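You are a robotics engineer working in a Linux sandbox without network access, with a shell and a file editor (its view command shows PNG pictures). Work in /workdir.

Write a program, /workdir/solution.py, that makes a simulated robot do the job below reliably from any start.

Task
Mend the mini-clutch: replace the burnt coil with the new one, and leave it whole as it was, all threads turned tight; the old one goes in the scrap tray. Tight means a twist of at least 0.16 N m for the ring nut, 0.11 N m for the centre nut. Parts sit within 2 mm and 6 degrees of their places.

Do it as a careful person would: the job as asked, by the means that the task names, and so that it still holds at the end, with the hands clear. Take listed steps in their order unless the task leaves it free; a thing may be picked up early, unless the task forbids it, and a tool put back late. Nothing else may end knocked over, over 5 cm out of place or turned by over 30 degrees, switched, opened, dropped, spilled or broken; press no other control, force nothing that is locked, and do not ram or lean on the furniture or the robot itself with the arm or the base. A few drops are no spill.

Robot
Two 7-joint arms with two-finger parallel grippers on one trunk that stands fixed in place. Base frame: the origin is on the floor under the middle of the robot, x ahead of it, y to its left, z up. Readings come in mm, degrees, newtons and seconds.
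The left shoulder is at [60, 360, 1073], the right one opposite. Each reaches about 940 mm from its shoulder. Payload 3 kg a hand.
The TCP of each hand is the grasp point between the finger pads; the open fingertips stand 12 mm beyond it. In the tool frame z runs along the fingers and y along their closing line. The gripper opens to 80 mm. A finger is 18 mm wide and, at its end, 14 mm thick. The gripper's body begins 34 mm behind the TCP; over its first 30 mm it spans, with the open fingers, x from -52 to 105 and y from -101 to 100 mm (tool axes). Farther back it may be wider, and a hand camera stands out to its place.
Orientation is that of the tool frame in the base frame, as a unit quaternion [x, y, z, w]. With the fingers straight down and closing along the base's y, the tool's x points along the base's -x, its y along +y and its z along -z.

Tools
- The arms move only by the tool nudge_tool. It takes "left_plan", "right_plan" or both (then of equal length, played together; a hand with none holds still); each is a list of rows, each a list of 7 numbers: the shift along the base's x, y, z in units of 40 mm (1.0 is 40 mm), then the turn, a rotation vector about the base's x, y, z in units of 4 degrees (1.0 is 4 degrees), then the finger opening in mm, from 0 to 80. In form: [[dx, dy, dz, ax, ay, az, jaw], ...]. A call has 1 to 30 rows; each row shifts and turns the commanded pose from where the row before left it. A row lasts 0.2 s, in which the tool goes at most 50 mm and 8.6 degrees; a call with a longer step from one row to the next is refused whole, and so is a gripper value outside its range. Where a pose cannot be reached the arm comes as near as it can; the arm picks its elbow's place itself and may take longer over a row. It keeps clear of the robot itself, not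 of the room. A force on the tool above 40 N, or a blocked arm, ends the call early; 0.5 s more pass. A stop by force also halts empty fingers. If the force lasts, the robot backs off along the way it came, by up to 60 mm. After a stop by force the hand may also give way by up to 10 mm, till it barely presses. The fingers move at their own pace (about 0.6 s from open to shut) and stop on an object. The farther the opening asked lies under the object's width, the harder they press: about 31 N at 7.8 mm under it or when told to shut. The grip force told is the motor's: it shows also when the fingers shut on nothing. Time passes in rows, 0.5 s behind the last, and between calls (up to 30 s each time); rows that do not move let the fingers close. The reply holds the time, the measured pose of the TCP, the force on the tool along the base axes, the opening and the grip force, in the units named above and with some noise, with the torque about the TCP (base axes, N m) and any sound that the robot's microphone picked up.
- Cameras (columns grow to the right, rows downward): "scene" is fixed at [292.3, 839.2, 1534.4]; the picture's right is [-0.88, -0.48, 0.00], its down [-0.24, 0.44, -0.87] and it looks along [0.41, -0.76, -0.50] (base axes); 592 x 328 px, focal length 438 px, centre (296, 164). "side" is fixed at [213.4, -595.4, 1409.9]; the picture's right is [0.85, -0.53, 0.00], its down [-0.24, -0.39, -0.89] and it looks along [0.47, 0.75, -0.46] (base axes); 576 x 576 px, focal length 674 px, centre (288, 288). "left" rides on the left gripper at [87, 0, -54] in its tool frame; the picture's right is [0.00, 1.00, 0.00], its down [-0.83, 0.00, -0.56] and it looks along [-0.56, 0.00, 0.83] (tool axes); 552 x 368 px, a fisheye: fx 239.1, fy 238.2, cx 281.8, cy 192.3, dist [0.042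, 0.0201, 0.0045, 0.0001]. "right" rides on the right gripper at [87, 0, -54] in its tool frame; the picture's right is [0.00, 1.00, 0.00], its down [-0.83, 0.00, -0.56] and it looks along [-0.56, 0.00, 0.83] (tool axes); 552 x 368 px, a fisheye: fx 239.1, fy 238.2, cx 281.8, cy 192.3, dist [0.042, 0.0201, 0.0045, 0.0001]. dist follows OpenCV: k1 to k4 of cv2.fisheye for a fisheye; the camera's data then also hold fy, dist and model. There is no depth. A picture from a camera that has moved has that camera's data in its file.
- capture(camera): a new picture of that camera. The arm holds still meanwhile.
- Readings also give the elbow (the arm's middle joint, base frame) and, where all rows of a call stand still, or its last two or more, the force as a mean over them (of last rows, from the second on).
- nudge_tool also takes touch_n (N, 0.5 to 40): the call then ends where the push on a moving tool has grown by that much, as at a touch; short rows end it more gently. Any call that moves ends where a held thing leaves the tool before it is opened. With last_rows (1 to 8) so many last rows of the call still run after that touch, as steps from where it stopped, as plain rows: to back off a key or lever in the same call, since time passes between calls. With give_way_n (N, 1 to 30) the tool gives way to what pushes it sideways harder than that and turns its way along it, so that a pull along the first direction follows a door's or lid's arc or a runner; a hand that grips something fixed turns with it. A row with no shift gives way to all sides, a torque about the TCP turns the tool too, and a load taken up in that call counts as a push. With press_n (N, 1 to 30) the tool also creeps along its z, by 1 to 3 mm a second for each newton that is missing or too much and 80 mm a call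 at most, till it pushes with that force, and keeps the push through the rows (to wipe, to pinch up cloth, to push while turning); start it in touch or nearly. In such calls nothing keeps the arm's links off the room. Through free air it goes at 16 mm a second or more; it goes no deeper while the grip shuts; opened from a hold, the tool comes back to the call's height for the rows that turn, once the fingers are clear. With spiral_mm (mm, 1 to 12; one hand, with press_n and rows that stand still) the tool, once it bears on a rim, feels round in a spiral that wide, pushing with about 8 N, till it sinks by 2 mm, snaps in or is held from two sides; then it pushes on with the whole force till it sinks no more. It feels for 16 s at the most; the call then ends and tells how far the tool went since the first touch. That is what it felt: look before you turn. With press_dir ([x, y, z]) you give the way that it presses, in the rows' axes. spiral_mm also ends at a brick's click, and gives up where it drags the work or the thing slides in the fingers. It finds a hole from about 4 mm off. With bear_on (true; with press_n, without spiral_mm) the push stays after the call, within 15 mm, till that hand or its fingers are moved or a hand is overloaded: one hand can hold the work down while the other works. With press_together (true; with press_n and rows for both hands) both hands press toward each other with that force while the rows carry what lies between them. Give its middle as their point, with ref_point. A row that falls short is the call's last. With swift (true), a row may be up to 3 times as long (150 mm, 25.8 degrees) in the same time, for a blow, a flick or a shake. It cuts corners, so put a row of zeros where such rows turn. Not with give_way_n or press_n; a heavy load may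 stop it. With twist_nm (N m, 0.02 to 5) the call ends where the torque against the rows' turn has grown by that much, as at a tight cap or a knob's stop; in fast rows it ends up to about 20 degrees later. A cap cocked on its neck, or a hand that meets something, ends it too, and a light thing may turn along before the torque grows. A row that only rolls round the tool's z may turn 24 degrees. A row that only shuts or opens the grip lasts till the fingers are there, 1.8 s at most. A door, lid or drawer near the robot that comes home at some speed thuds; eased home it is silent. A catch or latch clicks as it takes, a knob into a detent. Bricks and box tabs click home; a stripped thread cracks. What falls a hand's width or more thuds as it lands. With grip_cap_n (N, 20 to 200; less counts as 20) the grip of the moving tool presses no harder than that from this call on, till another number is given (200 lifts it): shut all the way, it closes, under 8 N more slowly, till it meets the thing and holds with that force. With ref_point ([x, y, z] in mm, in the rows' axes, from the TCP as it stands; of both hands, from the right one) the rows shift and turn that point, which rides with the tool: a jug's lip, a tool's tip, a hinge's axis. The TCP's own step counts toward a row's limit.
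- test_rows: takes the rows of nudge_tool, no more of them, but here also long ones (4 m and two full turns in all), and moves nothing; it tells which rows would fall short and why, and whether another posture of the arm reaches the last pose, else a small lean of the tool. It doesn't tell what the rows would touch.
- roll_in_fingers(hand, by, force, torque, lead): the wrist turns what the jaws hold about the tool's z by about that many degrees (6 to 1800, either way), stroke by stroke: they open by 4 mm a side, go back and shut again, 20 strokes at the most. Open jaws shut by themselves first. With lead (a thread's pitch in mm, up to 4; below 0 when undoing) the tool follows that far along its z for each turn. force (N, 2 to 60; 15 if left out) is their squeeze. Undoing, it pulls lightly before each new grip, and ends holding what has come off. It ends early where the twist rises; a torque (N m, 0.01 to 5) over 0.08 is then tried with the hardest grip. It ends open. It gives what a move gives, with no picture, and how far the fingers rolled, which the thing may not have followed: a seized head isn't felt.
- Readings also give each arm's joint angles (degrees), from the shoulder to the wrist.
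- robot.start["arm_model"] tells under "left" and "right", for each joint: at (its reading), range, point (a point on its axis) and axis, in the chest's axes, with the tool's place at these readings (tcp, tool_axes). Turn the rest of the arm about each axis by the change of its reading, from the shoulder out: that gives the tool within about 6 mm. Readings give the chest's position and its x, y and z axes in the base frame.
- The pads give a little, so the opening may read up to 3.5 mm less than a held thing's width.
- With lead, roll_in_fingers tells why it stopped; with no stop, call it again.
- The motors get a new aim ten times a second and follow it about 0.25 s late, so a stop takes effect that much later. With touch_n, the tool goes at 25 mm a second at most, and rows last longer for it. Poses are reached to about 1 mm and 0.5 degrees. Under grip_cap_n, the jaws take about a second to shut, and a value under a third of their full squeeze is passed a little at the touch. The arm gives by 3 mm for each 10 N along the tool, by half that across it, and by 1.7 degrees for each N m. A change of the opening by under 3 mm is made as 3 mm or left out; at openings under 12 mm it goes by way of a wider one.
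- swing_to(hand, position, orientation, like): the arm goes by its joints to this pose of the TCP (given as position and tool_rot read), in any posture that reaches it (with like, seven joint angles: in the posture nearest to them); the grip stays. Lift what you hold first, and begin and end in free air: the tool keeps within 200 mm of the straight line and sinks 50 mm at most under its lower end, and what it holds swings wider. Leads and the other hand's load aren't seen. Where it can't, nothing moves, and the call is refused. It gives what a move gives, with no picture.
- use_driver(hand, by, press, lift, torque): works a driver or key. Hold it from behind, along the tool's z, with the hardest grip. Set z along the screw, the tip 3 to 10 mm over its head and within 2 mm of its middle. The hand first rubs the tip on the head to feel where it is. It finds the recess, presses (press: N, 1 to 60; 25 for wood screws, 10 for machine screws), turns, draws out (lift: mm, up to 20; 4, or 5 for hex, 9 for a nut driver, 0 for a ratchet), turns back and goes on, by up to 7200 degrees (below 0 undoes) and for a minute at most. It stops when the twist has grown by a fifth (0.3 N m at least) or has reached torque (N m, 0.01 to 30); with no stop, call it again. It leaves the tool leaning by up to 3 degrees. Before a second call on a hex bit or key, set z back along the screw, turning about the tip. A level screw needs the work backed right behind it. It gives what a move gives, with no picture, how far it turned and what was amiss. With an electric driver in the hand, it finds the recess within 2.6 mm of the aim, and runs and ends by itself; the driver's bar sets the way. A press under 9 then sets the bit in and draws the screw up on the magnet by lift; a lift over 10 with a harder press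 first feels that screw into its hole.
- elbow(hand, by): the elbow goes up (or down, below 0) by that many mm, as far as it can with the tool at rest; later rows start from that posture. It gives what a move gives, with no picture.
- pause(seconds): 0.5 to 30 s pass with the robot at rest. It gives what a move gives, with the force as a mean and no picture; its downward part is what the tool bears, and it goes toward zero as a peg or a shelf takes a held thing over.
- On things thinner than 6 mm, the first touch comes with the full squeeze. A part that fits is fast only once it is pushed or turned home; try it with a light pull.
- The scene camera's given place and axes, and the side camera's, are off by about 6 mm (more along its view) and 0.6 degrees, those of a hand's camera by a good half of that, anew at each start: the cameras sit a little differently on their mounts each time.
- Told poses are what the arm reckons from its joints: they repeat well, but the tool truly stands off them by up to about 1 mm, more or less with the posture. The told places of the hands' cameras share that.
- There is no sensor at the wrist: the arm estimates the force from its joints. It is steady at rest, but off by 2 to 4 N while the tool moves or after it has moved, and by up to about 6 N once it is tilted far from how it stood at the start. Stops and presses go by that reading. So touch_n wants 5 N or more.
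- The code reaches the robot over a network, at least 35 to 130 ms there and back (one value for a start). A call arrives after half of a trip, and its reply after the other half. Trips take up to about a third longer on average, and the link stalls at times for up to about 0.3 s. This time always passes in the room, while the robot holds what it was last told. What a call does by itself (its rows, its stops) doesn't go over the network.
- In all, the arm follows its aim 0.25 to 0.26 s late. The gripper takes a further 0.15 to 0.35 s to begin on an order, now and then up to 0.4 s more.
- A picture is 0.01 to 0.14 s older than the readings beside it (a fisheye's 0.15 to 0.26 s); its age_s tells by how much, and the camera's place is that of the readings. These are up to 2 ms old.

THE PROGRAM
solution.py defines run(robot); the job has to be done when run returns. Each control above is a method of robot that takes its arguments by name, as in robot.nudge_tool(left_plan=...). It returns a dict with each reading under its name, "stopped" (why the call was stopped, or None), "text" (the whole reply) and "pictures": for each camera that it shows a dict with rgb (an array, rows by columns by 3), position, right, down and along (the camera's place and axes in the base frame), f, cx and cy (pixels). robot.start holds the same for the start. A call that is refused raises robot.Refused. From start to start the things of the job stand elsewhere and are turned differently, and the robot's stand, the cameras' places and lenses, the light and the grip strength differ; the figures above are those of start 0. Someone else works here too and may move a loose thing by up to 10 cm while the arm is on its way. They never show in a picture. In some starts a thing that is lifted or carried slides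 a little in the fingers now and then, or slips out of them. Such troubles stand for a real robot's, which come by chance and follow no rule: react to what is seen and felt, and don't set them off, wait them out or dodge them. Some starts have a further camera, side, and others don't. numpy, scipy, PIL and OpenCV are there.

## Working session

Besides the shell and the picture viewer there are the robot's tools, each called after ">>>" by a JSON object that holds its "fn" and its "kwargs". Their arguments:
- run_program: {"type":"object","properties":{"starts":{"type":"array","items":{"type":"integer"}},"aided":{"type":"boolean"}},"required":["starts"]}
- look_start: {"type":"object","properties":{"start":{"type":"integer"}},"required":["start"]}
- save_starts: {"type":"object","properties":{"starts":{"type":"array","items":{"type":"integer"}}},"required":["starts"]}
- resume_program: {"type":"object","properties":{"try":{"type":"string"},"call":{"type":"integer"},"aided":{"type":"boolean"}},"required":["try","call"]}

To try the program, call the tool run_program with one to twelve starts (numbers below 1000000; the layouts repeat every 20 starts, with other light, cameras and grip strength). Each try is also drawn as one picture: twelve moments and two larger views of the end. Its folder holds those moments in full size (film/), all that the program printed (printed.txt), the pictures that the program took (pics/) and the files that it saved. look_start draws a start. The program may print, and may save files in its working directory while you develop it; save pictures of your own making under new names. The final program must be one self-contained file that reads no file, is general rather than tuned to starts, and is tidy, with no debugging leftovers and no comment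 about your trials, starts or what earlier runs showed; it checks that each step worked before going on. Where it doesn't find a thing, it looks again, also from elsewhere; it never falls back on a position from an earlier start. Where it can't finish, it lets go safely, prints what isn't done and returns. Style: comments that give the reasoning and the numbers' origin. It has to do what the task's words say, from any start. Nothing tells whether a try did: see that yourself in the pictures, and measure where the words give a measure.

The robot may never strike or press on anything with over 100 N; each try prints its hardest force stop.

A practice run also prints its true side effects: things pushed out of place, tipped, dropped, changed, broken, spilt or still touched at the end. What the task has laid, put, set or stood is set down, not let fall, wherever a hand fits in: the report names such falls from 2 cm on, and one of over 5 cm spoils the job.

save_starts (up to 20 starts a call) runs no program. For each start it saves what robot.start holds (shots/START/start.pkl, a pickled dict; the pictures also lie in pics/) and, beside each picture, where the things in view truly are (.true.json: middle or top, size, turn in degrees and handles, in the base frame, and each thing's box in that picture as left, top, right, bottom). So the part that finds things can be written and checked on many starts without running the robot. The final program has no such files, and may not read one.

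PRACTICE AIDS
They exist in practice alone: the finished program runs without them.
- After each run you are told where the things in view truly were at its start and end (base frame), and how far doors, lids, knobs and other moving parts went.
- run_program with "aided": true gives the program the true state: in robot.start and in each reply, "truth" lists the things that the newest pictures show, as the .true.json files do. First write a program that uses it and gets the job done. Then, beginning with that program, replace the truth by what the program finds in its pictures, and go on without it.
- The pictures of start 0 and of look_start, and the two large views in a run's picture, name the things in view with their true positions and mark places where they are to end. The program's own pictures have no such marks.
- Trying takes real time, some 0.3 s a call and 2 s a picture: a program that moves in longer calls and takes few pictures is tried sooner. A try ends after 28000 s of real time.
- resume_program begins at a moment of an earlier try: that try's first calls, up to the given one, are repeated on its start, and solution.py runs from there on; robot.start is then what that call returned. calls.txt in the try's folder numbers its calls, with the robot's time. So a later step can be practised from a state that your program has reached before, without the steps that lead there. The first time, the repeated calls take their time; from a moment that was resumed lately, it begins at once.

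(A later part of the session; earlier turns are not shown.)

```bash
cd /workdir; ls; wc -l src/*.py; cat build.sh; cat src/a_motion.py
```

```text
__pycache__
build.sh
dev
pics
runs
shots
solution.py
src
src_old1
start0
  188 src/a_motion.py
   84 src/b_view.py
   63 src/c_calib.py
   96 src/d_parts.py
  124 src/e_scene.py
  494 src/f_job.py
   84 src/z_dev.py
 1133 total
#!/bin/bash
# build.sh dev|final
cd /workdir
if [ "$1" = final ]; then cat src/[a-f]_*.py > solution.py; else cat src/[a-f]_*.py src/z_dev.py $2 > solution.py; fi
python3 -m py_compile solution.py && wc -l solution.py
"""Replace the burnt coil of a small compressor clutch.

The left hand takes the stack apart (dust cap, centre nut, clutch plate, gap shim, ring nut, pulley) and
parks the parts. The right hand carries the burnt coil to the scrap tray and fits the new one. The left hand
then builds the stack up again and tightens both nuts.

The fits leave about a millimetre, which is less than the cameras' mounts are off. So each hand camera is first
calibrated on the table's grain, the shaft is found by touch, and each parked part is looked at once where it
was let go, which shows what error is left. Lengths are in mm, angles in degrees, forces in N.
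"""
import contextlib
import functools
import itertools
import math
from dataclasses import dataclass, replace

import cv2
import numpy as np
from scipy.ndimage import gaussian_filter1d, maximum_filter
from scipy.optimize import least_squares
from scipy.spatial.transform import Rotation

DOWN = Rotation.from_quat([0, 1, 0, 0])   # fingers straight down, closing along the base's y
TIP = 12.3                                # fingertips beyond the TCP
GIVE = 0.7                                # what the arm yields along the fingers, for each newton
HARDEST = 200                             # the grip cap that lifts the cap
SHAFT = 202                               # top of the shaft above the table
TRAVEL = 262                              # TCP above the table: the deepest load (38) clears the shaft by 22
UNDONE, DONE_UP = 85, -215                # a screwing stroke: five flats of a nut, within the last joint's range


class Trouble(Exception):
    """A step did not work."""


class Missed(Trouble):
    """A pick or a placing did not work and may be tried again."""


class Dropped(Missed):
    """The held part has left the fingers."""


# ---------------------------------------------------------------- the arms

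def attitude(yaw, lean=0.0):
    """Tool orientation: fingers down, turned by yaw, then leaned so that the camera side rises."""
    return Rotation.from_euler("ZY", [yaw, lean], degrees=True) * DOWN


def heading(degrees):
    return np.array([math.cos(math.radians(degrees)), math.sin(math.radians(degrees))])


def turned(xy, degrees):
    return xy[0] * heading(degrees) + xy[1] * heading(degrees + 90)


class Hand:
    """One arm. to() queues rows and run() plays them; the aim is x, y, z, yaw, lean."""

    def __init__(self, robot, side):
        self.robot, self.side = robot, side
        self.sign = 1 if side == "left" else -1
        self.rows, self.jaw = [], 80.0
        self.mount = np.zeros(6)   # the camera's error, see View
        self.axis = None           # the compressor's shaft as this arm reckons it
        self.held = None           # the loose part in the jaws,
        self.ahead = 0.0           # how far its axis is from the TCP along heading(yaw),
        self.home_yaw = 0.0        # and the yaw at which it is turned as it was on the shaft
        self.note(robot.start)
        self.sync(turn=True)

    def note(self, reply):
        self.reply = reply
        self.pos = np.array(reply[self.side + "_position"], float)
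        self.rot = Rotation.from_quat(reply[self.side + "_tool_rot"])
        self.width = reply[self.side + "_grip_width"]
        self.twist = reply[self.side + "_wrist_torque"][2]
        yaw, self.lean, _ = (self.rot * DOWN.inv()).as_euler("ZYX", degrees=True)
        middle = -65 * self.sign   # middle of the last joint's range, as a yaw
        self.yaw = (yaw - middle + 180) % 360 - 180 + middle

    def sync(self, turn=False):
        """Count the next rows from where the tool is, not from where it was sent."""
        if turn:
            self.aim, self.aim_rot = np.array([*self.pos, self.yaw, self.lean]), self.rot
        self.aim[:3] = self.pos
        return self

    def to(self, xy=None, z=None, yaw=None, lean=None, jaw=None, step=35.0, turn=20.0):
        goal = self.aim.copy()
        for where, value in ((slice(0, 2), xy), (2, z), (3, yaw), (4, lean)):
            if value is not None:
                goal[where] = value
        if jaw is not None:
            self.jaw = float(min(jaw, 80))
        if (self.aim_rot * attitude(*self.aim[3:]).inv()).magnitude() > 1e-3:
            self._row(self.aim)
        start, way = self.aim, goal - self.aim
        if max(abs(start[4]), abs(goal[4])) > 1.5 or np.linalg.norm(way[:3]) > 1.6:
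            turn = min(turn, 8.0)   # only a pure roll may exceed 8.6 degrees a row
        count = max(1, math.ceil(np.linalg.norm(way[:3]) / step), math.ceil(np.hypot(*way[3:]) / turn))
        for k in range(1, count + 1):
            self._row(start + way * k / count)
        return self

    def _row(self, aim):
        rot = attitude(*aim[3:])
        turn = (rot * self.aim_rot.inv()).as_rotvec(degrees=True)
        self.rows.append([*map(float, (aim[:3] - self.aim[:3]) / 40), *map(float, turn / 4), self.jaw])
        self.aim, self.aim_rot = aim, rot

    def by(self, dz, **how):
        return self.to(z=self.aim[2] + dz, **how)

    def wait(self, rows=1, jaw=None):
        if jaw is not None:
            self.jaw = float(min(jaw, 80))
        self.rows += [[0.0] * 6 + [self.jaw]] * rows
        return self

    def run(self, **options):
        """Play the queued rows. Returns False if a touch or a force ended them early."""
        rows, self.rows, stopped = self.rows, [], None
        while rows and not stopped:
            self.note(self.robot.nudge_tool(**{self.side + "_plan": rows[:30]}, **options))
            rows, stopped = rows[30:], self.reply["stopped"]
        if stopped:
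            self.sync(turn=True)
        if self.held and (self.width < self.held.width - 4 or "left the tool" in (stopped or "")):
            part, self.held = self.held, None
            raise Dropped(f"the {part.name} slipped out of the fingers")
        return not stopped

    def go(self):
        """Play the queued rows as a move through free air."""
        if not self.run():
            raise Missed(f"the {self.side} arm was stopped on its way")

    def settle(self, xy, z, yaw, lean=0.0):
        """Come down to a pose in short steps until one of them lands well: each adds up to 0.5 mm of error."""
        for above in (3.0, 1.5, 0.0, 0.5, 0.0):
            self.to(xy, z + above, yaw, lean, step=15).wait().go()
            off = np.linalg.norm(self.sync().pos[:2] - xy)
            if above < 2 and off < 0.3:
                break
        if off > 2 or abs(self.yaw - yaw) > 3:
            raise Missed(f"the {self.side} arm does not reach {np.round(xy)}")

    def feel_down(self, xy, z, push, step=3.0):
        """Sink toward z. Returns True if something bore before that.

        The force estimate wanders by up to 4 N, so a touch only counts once a second try gets no deeper."""
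        yaw, lean = self.aim[3:]
        for _ in range(8):
            before = self.pos[2]
            if self.to(xy, z, yaw, lean, step=step).run(touch_n=push):
                return self.pos[2] > z + 1.6
            if before - self.pos[2] < 0.5:
                break
        return self.pos[2] > z + 1

    def press(self, force):
        """Bear down with this force on what lies just under the tool, then lift off. Returns the height reached."""
        self.wait(14).run(press_n=force)
        reached = self.pos[2]
        self.sync().by(GIVE * force + 12, step=5).go()
        self.sync()
        return reached

    def shut(self, squeeze):
        self.wait(jaw=0).run(grip_cap_n=squeeze)

    def look(self):
        """A picture at rest; the extra row outlasts the arm's lag and the picture's age."""
        self.wait().go()
        return View(self.robot.capture(camera=self.side)["pictures"][self.side], self.mount)


def hand_points(opening):
    """Points that fill the hand, in the tool frame: fingers, their links, body, its lug, camera and wrist."""
    jaw = min(opening, 80) / 2
    boxes = [(-9, 9, jaw, jaw + 14, -15, 12), (-9, 9, jaw, jaw + 26, -34, -15), (-17, 17, 0, 102, -105, -34),
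             (-52, -17, 0, 16, -80, -46), (69, 110, 0, 25, -85, -50), (-44, 44, 0, 44, -200, -112)]
    half = [point for box in boxes for point in itertools.product(
        *(np.linspace(low, high, 2 + int((high - low) / 12)) for low, high in zip(box[::2], box[1::2])))]
    return np.concatenate([half, np.array(half) * [1, -1, 1]])
```

```bash
cd /workdir; cat src/b_view.py src/c_calib.py
```

```text
# ---------------------------------------------------------------- the cameras

def chroma(rgb):
    """Red and blue against green, as logarithms: these hardly change in a shadow."""
    level = np.log(rgb.astype(np.float32) + 6)
    return np.stack([level[..., 0] - level[..., 1], level[..., 2] - level[..., 1]], -1)


def grid(middle, half, step, z):
    """Points of a level square, indexed [along x, along y]."""
    line = np.arange(-half, half + step / 2, step)
    x, y = np.meshgrid(middle[0] + line, middle[1] + line, indexing="ij")
    return np.stack([x, y, np.full_like(x, z)], -1)


def at_height(xy, z):
    return np.concatenate([xy, np.full_like(xy[..., :1], z)], -1)


class View:
    """A picture of a hand camera. mount is that camera's error: shift and turn, in its own axes."""

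    def __init__(self, picture, mount):
        self.rgb = picture["rgb"].astype(np.float32)
        self.focal = np.array([picture["f"], picture["fy"]], float)
        self.middle = np.array([picture["cx"], picture["cy"]], float)
        self.bend = [*picture["dist"][::-1], 1.0]
        self.told_eye = np.array(picture["position"], float)
        self.told_axes = np.array([picture["right"], picture["down"], picture["along"]], float).T
        self.remount(mount)

    def remount(self, mount):
        self.eye = self.told_eye + self.told_axes @ mount[:3]
        self.axes = self.told_axes @ Rotation.from_rotvec(mount[3:6], degrees=True).as_matrix()

    def project(self, points):
        local = (points - self.eye) @ self.axes
        off = np.hypot(local[..., :1], local[..., 1:2]) + 1e-9
        angle = np.arctan2(off, local[..., 2:])
        return self.middle + self.focal * local[..., :2] / off * angle * np.polyval(self.bend, angle ** 2)

    def ray(self, pixels):
        flat = (pixels - self.middle) / self.focal
        angle = bent = np.linalg.norm(flat, axis=-1, keepdims=True) + 1e-9
        for _ in range(12):
            angle = bent / np.polyval(self.bend, angle ** 2)
        return np.concatenate([flat / bent * np.sin(angle), np.cos(angle)], -1) @ self.axes.T

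    def on_plane(self, pixels, z):
        ray = self.ray(pixels)
        return self.eye + ray * (z - self.eye[2]) / ray[..., 2:]

    def sample(self, image, points):
        """The image's values where these points appear; 0 outside the picture."""
        pixels = self.project(points).astype(np.float32)
        values = cv2.remap(image, pixels.reshape(-1, pixels.shape[-2], 2), None, cv2.INTER_LINEAR)
        return values.reshape(pixels.shape[:-1] + image.shape[2:])

    def wood(self):
        """The table's colour in this picture: the median of all that is bright and yellowish."""
        tint = chroma(self.rgb)
        woodlike = (abs(tint[..., 0] - 0.25) < 0.2) & (abs(tint[..., 1] + 0.5) < 0.38) & (self.rgb[..., 1] > 50)
        return np.median(self.rgb[woodlike], axis=0) if woodlike.any() else np.ones(3)

    def paint(self):
        """Masks of the paints, judged against the wood so that light and colour cast drop out.

        Against wood, steel and black read (-0.2, 0.33), the cap (0.8, 0.3), blue paint (-1, 0.8) and the tray
        (0.5, -0.3), brass (-0.1, -0.05); the limits lie halfway. Black and steel share one mask, since glare turns black white."""
        rgb = cv2.GaussianBlur(self.rgb, (0, 0), 0.6)
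        red, blue = np.moveaxis(chroma(rgb) - chroma(self.wood), -1, 0)
        light = rgb[..., 1] / self.wood[1]
        wood = (np.hypot(red, blue) < 0.22) & (light > 0.45)
        orange = (red > 0.27) & (blue < 0)
        grey = (np.hypot(red + 0.2, blue - 0.35) < 0.3) & ~wood
        masks = {"wood": wood, "orange": orange, "ground": wood | orange, "thing": ~(wood | orange),
                 "grey": grey, "white": grey & (light > 0.65), "warm": blue < 0.2,
                 "brass": (red + 0.6 * blue < -0.05) & (blue < 0.3),
                 "red": (red > 0.5) & (blue > 0), "blue": (red < 0) & (blue > 0.55)}
        return {name: mask.astype(np.float32) for name, mask in masks.items()}


def grain(view, points):
    """The table's grain at these points (1 mm apart), and where bare wood shows."""
    rgb = view.sample(view.rgb, points)
    usual = np.median(rgb.reshape(-1, 3), axis=0)
    wood = (np.linalg.norm(chroma(rgb) - chroma(usual), axis=-1) < 0.3) & (rgb[..., 1] > 0.55 * usual[1])
    wood = cv2.erode(wood.astype(np.uint8), np.ones((13, 13), np.uint8)) > 0
    level = np.log(rgb.sum(-1) + 30)
    # Lines of the grain are 2 to 6 mm wide; gloss and shadows are much wider, noise is finer.
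    return cv2.GaussianBlur(level, (0, 0), 1.0) - cv2.GaussianBlur(level, (0, 0), 3.5), wood


def match_grain(views, spot, table, reach):
    """Patches of grain seen in two views: (view, pixel, other view, pixel, weight matrix)."""
    points, half = grid(spot, 120, 1.0, table), 24
    maps = [grain(view, points) for view in views]
    middles = range(half + reach, len(points) - half - reach, 30)
    found = []
    for (a, (map_a, wood_a)), (b, (map_b, wood_b)) in itertools.combinations(zip(views, maps), 2):
        for i, j in itertools.product(middles, middles):
            patch = np.s_[i - half:i + half + 1, j - half:j + half + 1]
            if not (wood_a[patch].all() and wood_b[patch].all()):
                continue
            wide = half + reach
            score = cv2.matchTemplate(map_b[i - wide:i + wide + 1, j - wide:j + wide + 1], map_a[patch],
                                      cv2.TM_CCOEFF_NORMED)
            u, v = np.unravel_index(score.argmax(), score.shape)
            if score[u, v] < 0.6 or not (0 < u < 2 * reach and 0 < v < 2 * reach):
                continue
            s = score[u - 1:u + 2, v - 1:v + 2].astype(float)
            mixed = (s[2, 2] + s[0, 0] - s[0, 2] - s[2, 0]) / 4
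            sharp = -np.array([[s[2, 1] + s[0, 1] - 2 * s[1, 1], mixed], [mixed, s[1, 2] + s[1, 0] - 2 * s[1, 1]]])
            if np.linalg.eigvalsh(sharp)[0] < 0.004:
                continue
            shift = [u - reach, v - reach] + np.linalg.solve(sharp, [s[2, 1] - s[0, 1], s[1, 2] - s[1, 0]]) / 2
            # Straight grain says nothing along its own run: weigh by the peak's sharpness.
            found.append((views.index(a), a.project(points[i, j]), views.index(b),
                          b.project(points[i, j] + [*shift, 0]), np.linalg.cholesky(sharp / np.trace(sharp)).T))
    return found


def calibrate(views, spot, table):
    """The mount error and table height at which all views show the grain in the same place."""
    unknown = np.array([0.0] * 6 + [table])
    for reach in (16, 5, 3):
        found = match_grain(views, spot, unknown[6], reach)
        if len(found) < 20:
            return None
        first, first_pixels, second, second_pixels, weights = map(np.array, zip(*found))

        def gaps(guess):
            apart = np.zeros((len(found), 3))
            for k, view in enumerate(views):
                view.remount(guess)
                apart[first == k] += view.on_plane(first_pixels[first == k], guess[6])
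                apart[second == k] -= view.on_plane(second_pixels[second == k], guess[6])
            # The stated spread of the mount (3 mm, 0.35 degrees) steadies what the views leave open.
            return np.concatenate([np.einsum("nij,nj->ni", weights, apart[:, :2]).ravel(),
                                   0.3 * guess[:6] / [3, 3, 3, 0.35, 0.35, 0.35]])

        unknown = least_squares(gaps, unknown, loss="soft_l1", f_scale=0.3).x
    return unknown if np.median(np.abs(gaps(unknown))) < 0.5 else None
```

```bash
cd /workdir; cat src/d_parts.py src/e_scene.py
```

```text
# ---------------------------------------------------------------- the parts, and finding them

@dataclass(frozen=True)
class Part:
    """Sizes are read off the parts, in calibrated pictures and with the jaws."""
    name: str
    seat: float         # underside above the table when fitted
    height: float
    radius: float
    width: float        # what the jaws read when they hold it
    grip: float         # TCP above its underside then: the tips stay 2 to 3 mm off whatever lies below
    colours: tuple      # rings (radius, height, paint) by which it is recognised
    edges: tuple        # circles (radius, height, half that shows: 1 near, -1 far, 0 both)
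    park: tuple = ()    # where it is best put aside, from the shaft
    rest: float = 0     # underside above the table there
    touch: float = 0    # opening at which the fingertips land on its top
    pitch: float = 0    # of its thread, which has six turns
    squeeze: float = HARDEST
    lean: float = 0     # the coils sit so deep that the shaft has to pass beside the gripper's body


CAP = Part("dust cap", 187, 18, 12.5, 24.2, 14.5, park=(-165, 160), touch=4,
           colours=((6, 17, "red"), (8, 2, "red"), (25, 9, "ground")),
           edges=((12.5, 0.25, 1), (12.2, 15, -1)))
NUT = Part("centre nut", 186, 10, 8.5, 12.5, 16, park=(-105, 205), pitch=1.25, squeeze=30,
           colours=((4.5, 9, "grey"), (16, 5, "ground")),
           edges=((3.75, 8.8, 0), (7.7, 1, 1), (6.7, 10, -1)))
PLATE = Part("clutch plate", 160, 26, 44, 57.8, 24, park=(-135, 298), touch=42,
             colours=((18, 26, "grey"), (38, 3, "grey"), (56, 10, "ground")),
             edges=((44, 2, 1), (29, 22, -1)))
SHIM = Part("gap shim", 180, 2, 17.5, 34, 10.3, rest=16, touch=14, squeeze=20,   # it is put aside on a peg
            colours=((11, 1.5, "brass"), (2, 5, "grey"), (32, -12, "ground")),
            edges=((17.5, 1, 0), (17.75, -15.5, 1)))
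FALLEN = replace(SHIM, rest=0, grip=TIP - 1,   # the shim flat on the table: the tips have to bear on the wood
                 colours=((11, 2, "brass"), (2, 0, "wood"), (25, 0, "wood")),
                 edges=((17.5, 2, 0), (5.7, 1, 0)))
RING = Part("ring nut", 168, 9, 21, 41, 14.8, park=(-30, 205), touch=33, pitch=1.5,
            colours=((17.5, 5, "thing"), (7, 4, "ground"), (29, 4, "ground")),
            edges=((20.6, 0.5, 1), (20.6, 8.7, -1), (14.4, 8, 1), (14.4, 0.25, -1)))
PULLEY = Part("pulley", 135, 33, 48, 50.8, 38, park=(-5, 300), touch=36,
              colours=((21, 32, "thing"), (42, 24, "thing"), (62, 12, "ground")),
              edges=((15.25, 31.75, 0), (17.6, 31.75, 0), (21.25, 31.6, 0)))
BURNT = Part("burnt coil", 130, 24, 36.5, 72.5, 20.2, park=(-100, -400), lean=32,
             colours=((31.5, 24, "thing"), (21, 12, "thing"), (47, 12, "ground")),
             edges=((36.5, 24, 0),))
COIL = Part("new coil", 130, 24, 36.5, 72.5, 20.2, park=(40, -220), lean=32,
            colours=((31.5, 24, "thing"), (20, 14, "warm"), (47, 12, "ground")),
            edges=((27.5, 24, 0), (35, 24, 0), (15.25, 16, 0)))
PEG = Part("shim's peg", 0, 21, 18, 18.9, 18.5,
           colours=((14, 3, "blue"), (30, 4, "ground")),
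           edges=((17.75, 0.5, 1), (9, 16, 0)))
STACK = (CAP, NUT, PLATE, SHIM, RING, PULLEY)   # from the top down
NOSE = ((13.75, 178, 0), (36.25, 153.25, 0))    # circles round the shaft once the pulley is off
CAP_MIDDLE = 193                                # middle of the red patch that the fitted cap makes
# The compressor as upright cylinders (x, y, radius, height): body, plug bracket, two ears, two ports.
BODY = ((0, 0, 50, 205), (-58, 0, 22, 152), (0, 64, 19, 90), (0, -64, 19, 90), (55, 25, 14, 45), (55, -25, 14, 45))


def fit_edges(view, edges, xy, z):
    """Where, within 6 mm of xy, these circles lie best on the picture's edges, and how strong those are."""
    toward = math.degrees(math.atan2(*(view.eye[:2] - xy)[::-1]))
    outward = np.array([heading(toward + angle) for angle in range(0, 360, 6)])
    shown = [outward[outward @ outward[0] * half >= -0.01] for _, _, half in edges]
    rim = np.concatenate([at_height(radius * out, z + height) for out, (radius, height, _) in zip(shown, edges)])
    pixel = at_height(np.concatenate(shown), 0) * np.linalg.norm(view.eye - [*xy, z]) / view.focal[0]
    for reach, step in ((6, 0.75), (1, 0.1)):
        places = grid(xy, reach, step, 0).reshape(-1, 1, 3)
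        change = view.sample(view.rgb, places + rim + pixel) - view.sample(view.rgb, places + rim - pixel)
        strength = np.sqrt(np.linalg.norm(change, axis=-1) / view.wood[1]).mean(-1)   # the root tames glints
        xy = places[strength.argmax(), 0, :2]
    return xy, strength.max()


def find_part(view, part, around, reach, z, taken=()):
    """Axis of the part, lying at height z within reach of a place and outside the taken discs (x, y, radius)."""
    step, likeness = 2.0, 1.0
    for radius, height, paint in part.colours:
        rim = math.ceil(radius / step) + 1
        cells = np.arange(-rim, rim + 1) * step
        ring = np.clip(1 - abs(np.hypot(cells[:, None], cells) - radius) / step, 0, 1)
        flat = view.sample(view.paint[paint], grid(around, reach + rim * step, step, z + height))
        likeness = likeness * cv2.filter2D(flat, -1, ring / ring.sum())[rim:-rim, rim:-rim]
    likeness = cv2.GaussianBlur(likeness, (0, 0), 1.0)
    places = grid(around, reach, step, z)[..., :2]
    # The mere border of anything large scores about 0.25, with edges of about 0.3; parts have 0.55 and more.
    likely = (likeness == maximum_filter(likeness, 9)) & (likeness > 0.35)
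    for x, y, radius in taken:
        likely &= np.linalg.norm(places - [x, y], axis=-1) > radius
    best, most = None, 0.0
    for fit, place in sorted(zip(likeness[likely], places[likely]), key=lambda pair: -pair[0])[:8]:
        xy, strength = fit_edges(view, part.edges, place, z)
        if strength > 0.45 and fit * strength > most:
            best, most = xy, fit * strength
    return best


def blobs(mask, least):
    """Outlines of the patches of a mask that cover at least so many pixels."""
    outlines, _ = cv2.findContours(mask.astype(np.uint8), cv2.RETR_EXTERNAL, cv2.CHAIN_APPROX_NONE)
    return [outline[:, 0].astype(np.float32) for outline in outlines if cv2.contourArea(outline) >= least]


def find_cap(views):
    """Middle of the fitted dust cap, from two views: a red spot of its size above the blue base plate."""
    spots = [[(view, view.ray((blob.min(0) + blob.max(0)) / 2), math.sqrt(cv2.contourArea(blob)) / view.focal[0])
              for blob in blobs(view.paint["red"], 20)] for view in views]
    best, most = None, 0.1
    for first, second in itertools.combinations(spots, 2):
        for (a, ray_a, size_a), (b, ray_b, size_b) in itertools.product(first, second):
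            if ray_a @ ray_b > math.cos(math.radians(15)):
                continue
            far_a, far_b = np.linalg.lstsq(np.stack([ray_a, -ray_b], 1), b.eye - a.eye, rcond=None)[0]
            ends = np.array([a.eye + far_a * ray_a, b.eye + far_b * ray_b])
            # The mounts' errors let the rays miss each other by about a centimetre.
            if np.linalg.norm(ends[0] - ends[1]) > 20 or not all(17 < s < 30 for s in (far_a * size_a, far_b * size_b)):
                continue
            middle = ends.mean(0)
            base = grid(middle, 80, 8, middle[2] - CAP_MIDDLE + 6)
            blue = min(view.sample(view.paint["blue"], base).mean() for view in (a, b))
            if blue > most:
                best, most = middle, blue
    return best


def base_heading(views, axis, table):
    """How the compressor is turned: the direction in which the outline of its base plate lines up."""
    rims = []
    for view in views:
        beside_wood = cv2.dilate(view.paint["wood"], np.ones((7, 7), np.uint8))
        outline = np.concatenate(blobs(view.paint["blue"], 50) or [np.zeros((1, 2))])
        rim = view.on_plane(outline[beside_wood[tuple(outline.astype(int).T[::-1])] > 0], table + 4)[:, :2] - axis
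        rims.append(rim[np.linalg.norm(rim, axis=1) < 120])

    def lined_up(angle):
        across = [rim @ heading(angle + side) for rim in rims for side in (0, 90)]
        return sum(np.exp(-(offsets[:, None] - offsets) ** 2 / 2).sum() for offsets in across)

    rough = max(range(-44, 45, 2), key=lined_up)
    return max(rough + np.arange(-2, 2, 0.2), key=lined_up)


def find_tray(view, table):
    """Middle of the orange tray, if the whole of its rim (135 by 170 mm, 30 high) is in the picture."""
    for blob in blobs(view.paint["orange"], 500):
        middle, sides, _ = cv2.minAreaRect(view.on_plane(blob, table + 30)[:, :2].astype(np.float32))
        if np.abs(np.sort(sides) - [135, 170]).max() < 16:
            return np.array(middle)
    return None


def plug_heading(view, xy, z):
    """Direction from the new coil's axis to its white plug, whose top is 14 mm square, 59.5 out and 18.5 up."""
    def share(image, angles, sideways):
        points = [[xy + turned((out, side), angle) for out in (55, 58, 61, 64) for side in sideways] for angle in angles]
        return view.sample(image, at_height(np.array(points), z + 18.5)).mean(1)

    fit = share(view.paint["white"], range(360), (-5, 0, 5)) - share(view.paint["white"], range(360), (-17, 17))
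    if fit.max() < 0.45:
        return None
    angles, blue = fit.argmax() + np.arange(-10, 10, 0.2), view.rgb[..., 2].copy()
    return angles[(share(blue, angles, (-6, 6)) - share(blue, angles, (-8, 8))).argmax()]


def springs(view, xy, z):
    """The pattern of the clutch plate's three leaf springs, one column a degree, from the half facing the camera."""
    out = np.array([heading(angle) for angle in range(360)])
    flange = at_height(xy + np.arange(32, 42, 0.6)[:, None, None] * out, z + 5)
    level = np.log(view.sample(view.rgb, flange).sum(-1) + 60)
    fine = gaussian_filter1d(level, 1, mode="wrap") - gaussian_filter1d(level, 4, mode="wrap")
    return (fine * (out @ (view.eye[:2] - xy) > 0)).reshape(-1, 3, 120).sum(1)


def turn_between(before, after):
    """By how many degrees the plate has turned between two such patterns."""
    return max(range(-60, 60), key=lambda turn: (np.roll(before, turn, axis=1) * after).sum())


class Bench:
    """A map of the table in 5 mm cells: what has been seen bare, and what is the low tray."""

    def __init__(self, middle, table):
        self.cells = grid(middle, 600, 5, table)
        self.bare = np.zeros(self.cells.shape[:2], bool)
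        self.tray = self.bare.copy()

    def add(self, view):
        for known, paint in ((self.bare, "wood"), (self.tray, "orange")):
            seen = (view.sample(view.paint[paint], self.cells) > 0.5).astype(np.uint8)
            known |= cv2.morphologyEx(seen, cv2.MORPH_OPEN, np.ones((5, 5), np.uint8)) > 0

    def strike_out(self, view, xy, radius):
        """Forget the cells round xy that this view does not show bare. Returns True if there were some."""
        covered = ((np.linalg.norm(self.cells[..., :2] - xy, axis=-1) < radius)
                   & (view.sample(view.paint["wood"], self.cells) < 0.1))
        if covered.sum() > 3:
            self.bare &= ~covered
        return covered.sum() > 3

    def free_place(self, wish, radius, margin, taken):
        """The place nearest to the wish with that much bare wood round it, giving up margin where it must."""
        places = self.cells[..., :2]
        room = 5 * cv2.distanceTransform(self.bare.astype(np.uint8), cv2.DIST_L2, 5)
        for x, y, size in taken:
            room = np.minimum(room, np.linalg.norm(places - [x, y], axis=-1) - size)
        cost = np.linalg.norm(places - wish, axis=-1) + 10 * np.maximum(radius + margin - room, 0)
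        best = np.unravel_index(cost.argmin(), cost.shape)
        if room[best] < radius:
            raise Trouble("there is no room on the table")
        return places[best]

    def clutter(self):
        """All else on the table as cylinders (x, y, radius, height), rising inward like the leaflet's stand."""
        outline = cv2.convexHull(np.argwhere(self.bare)[:, ::-1].astype(np.int32))
        table = cv2.fillConvexPoly(np.zeros(self.bare.shape, np.uint8), outline, 1)
        covered = (cv2.erode(table, np.ones((5, 5), np.uint8)) > 0) & ~self.bare
        covered[::2] = covered[:, ::2] = False
        depth = 5 * cv2.distanceTransform((~(self.bare | self.tray)).astype(np.uint8), cv2.DIST_L2, 5)[covered]
        return np.column_stack([self.cells[covered][:, :2], np.full(len(depth), 8), np.minimum(30 + 1.5 * depth, 250)])
```

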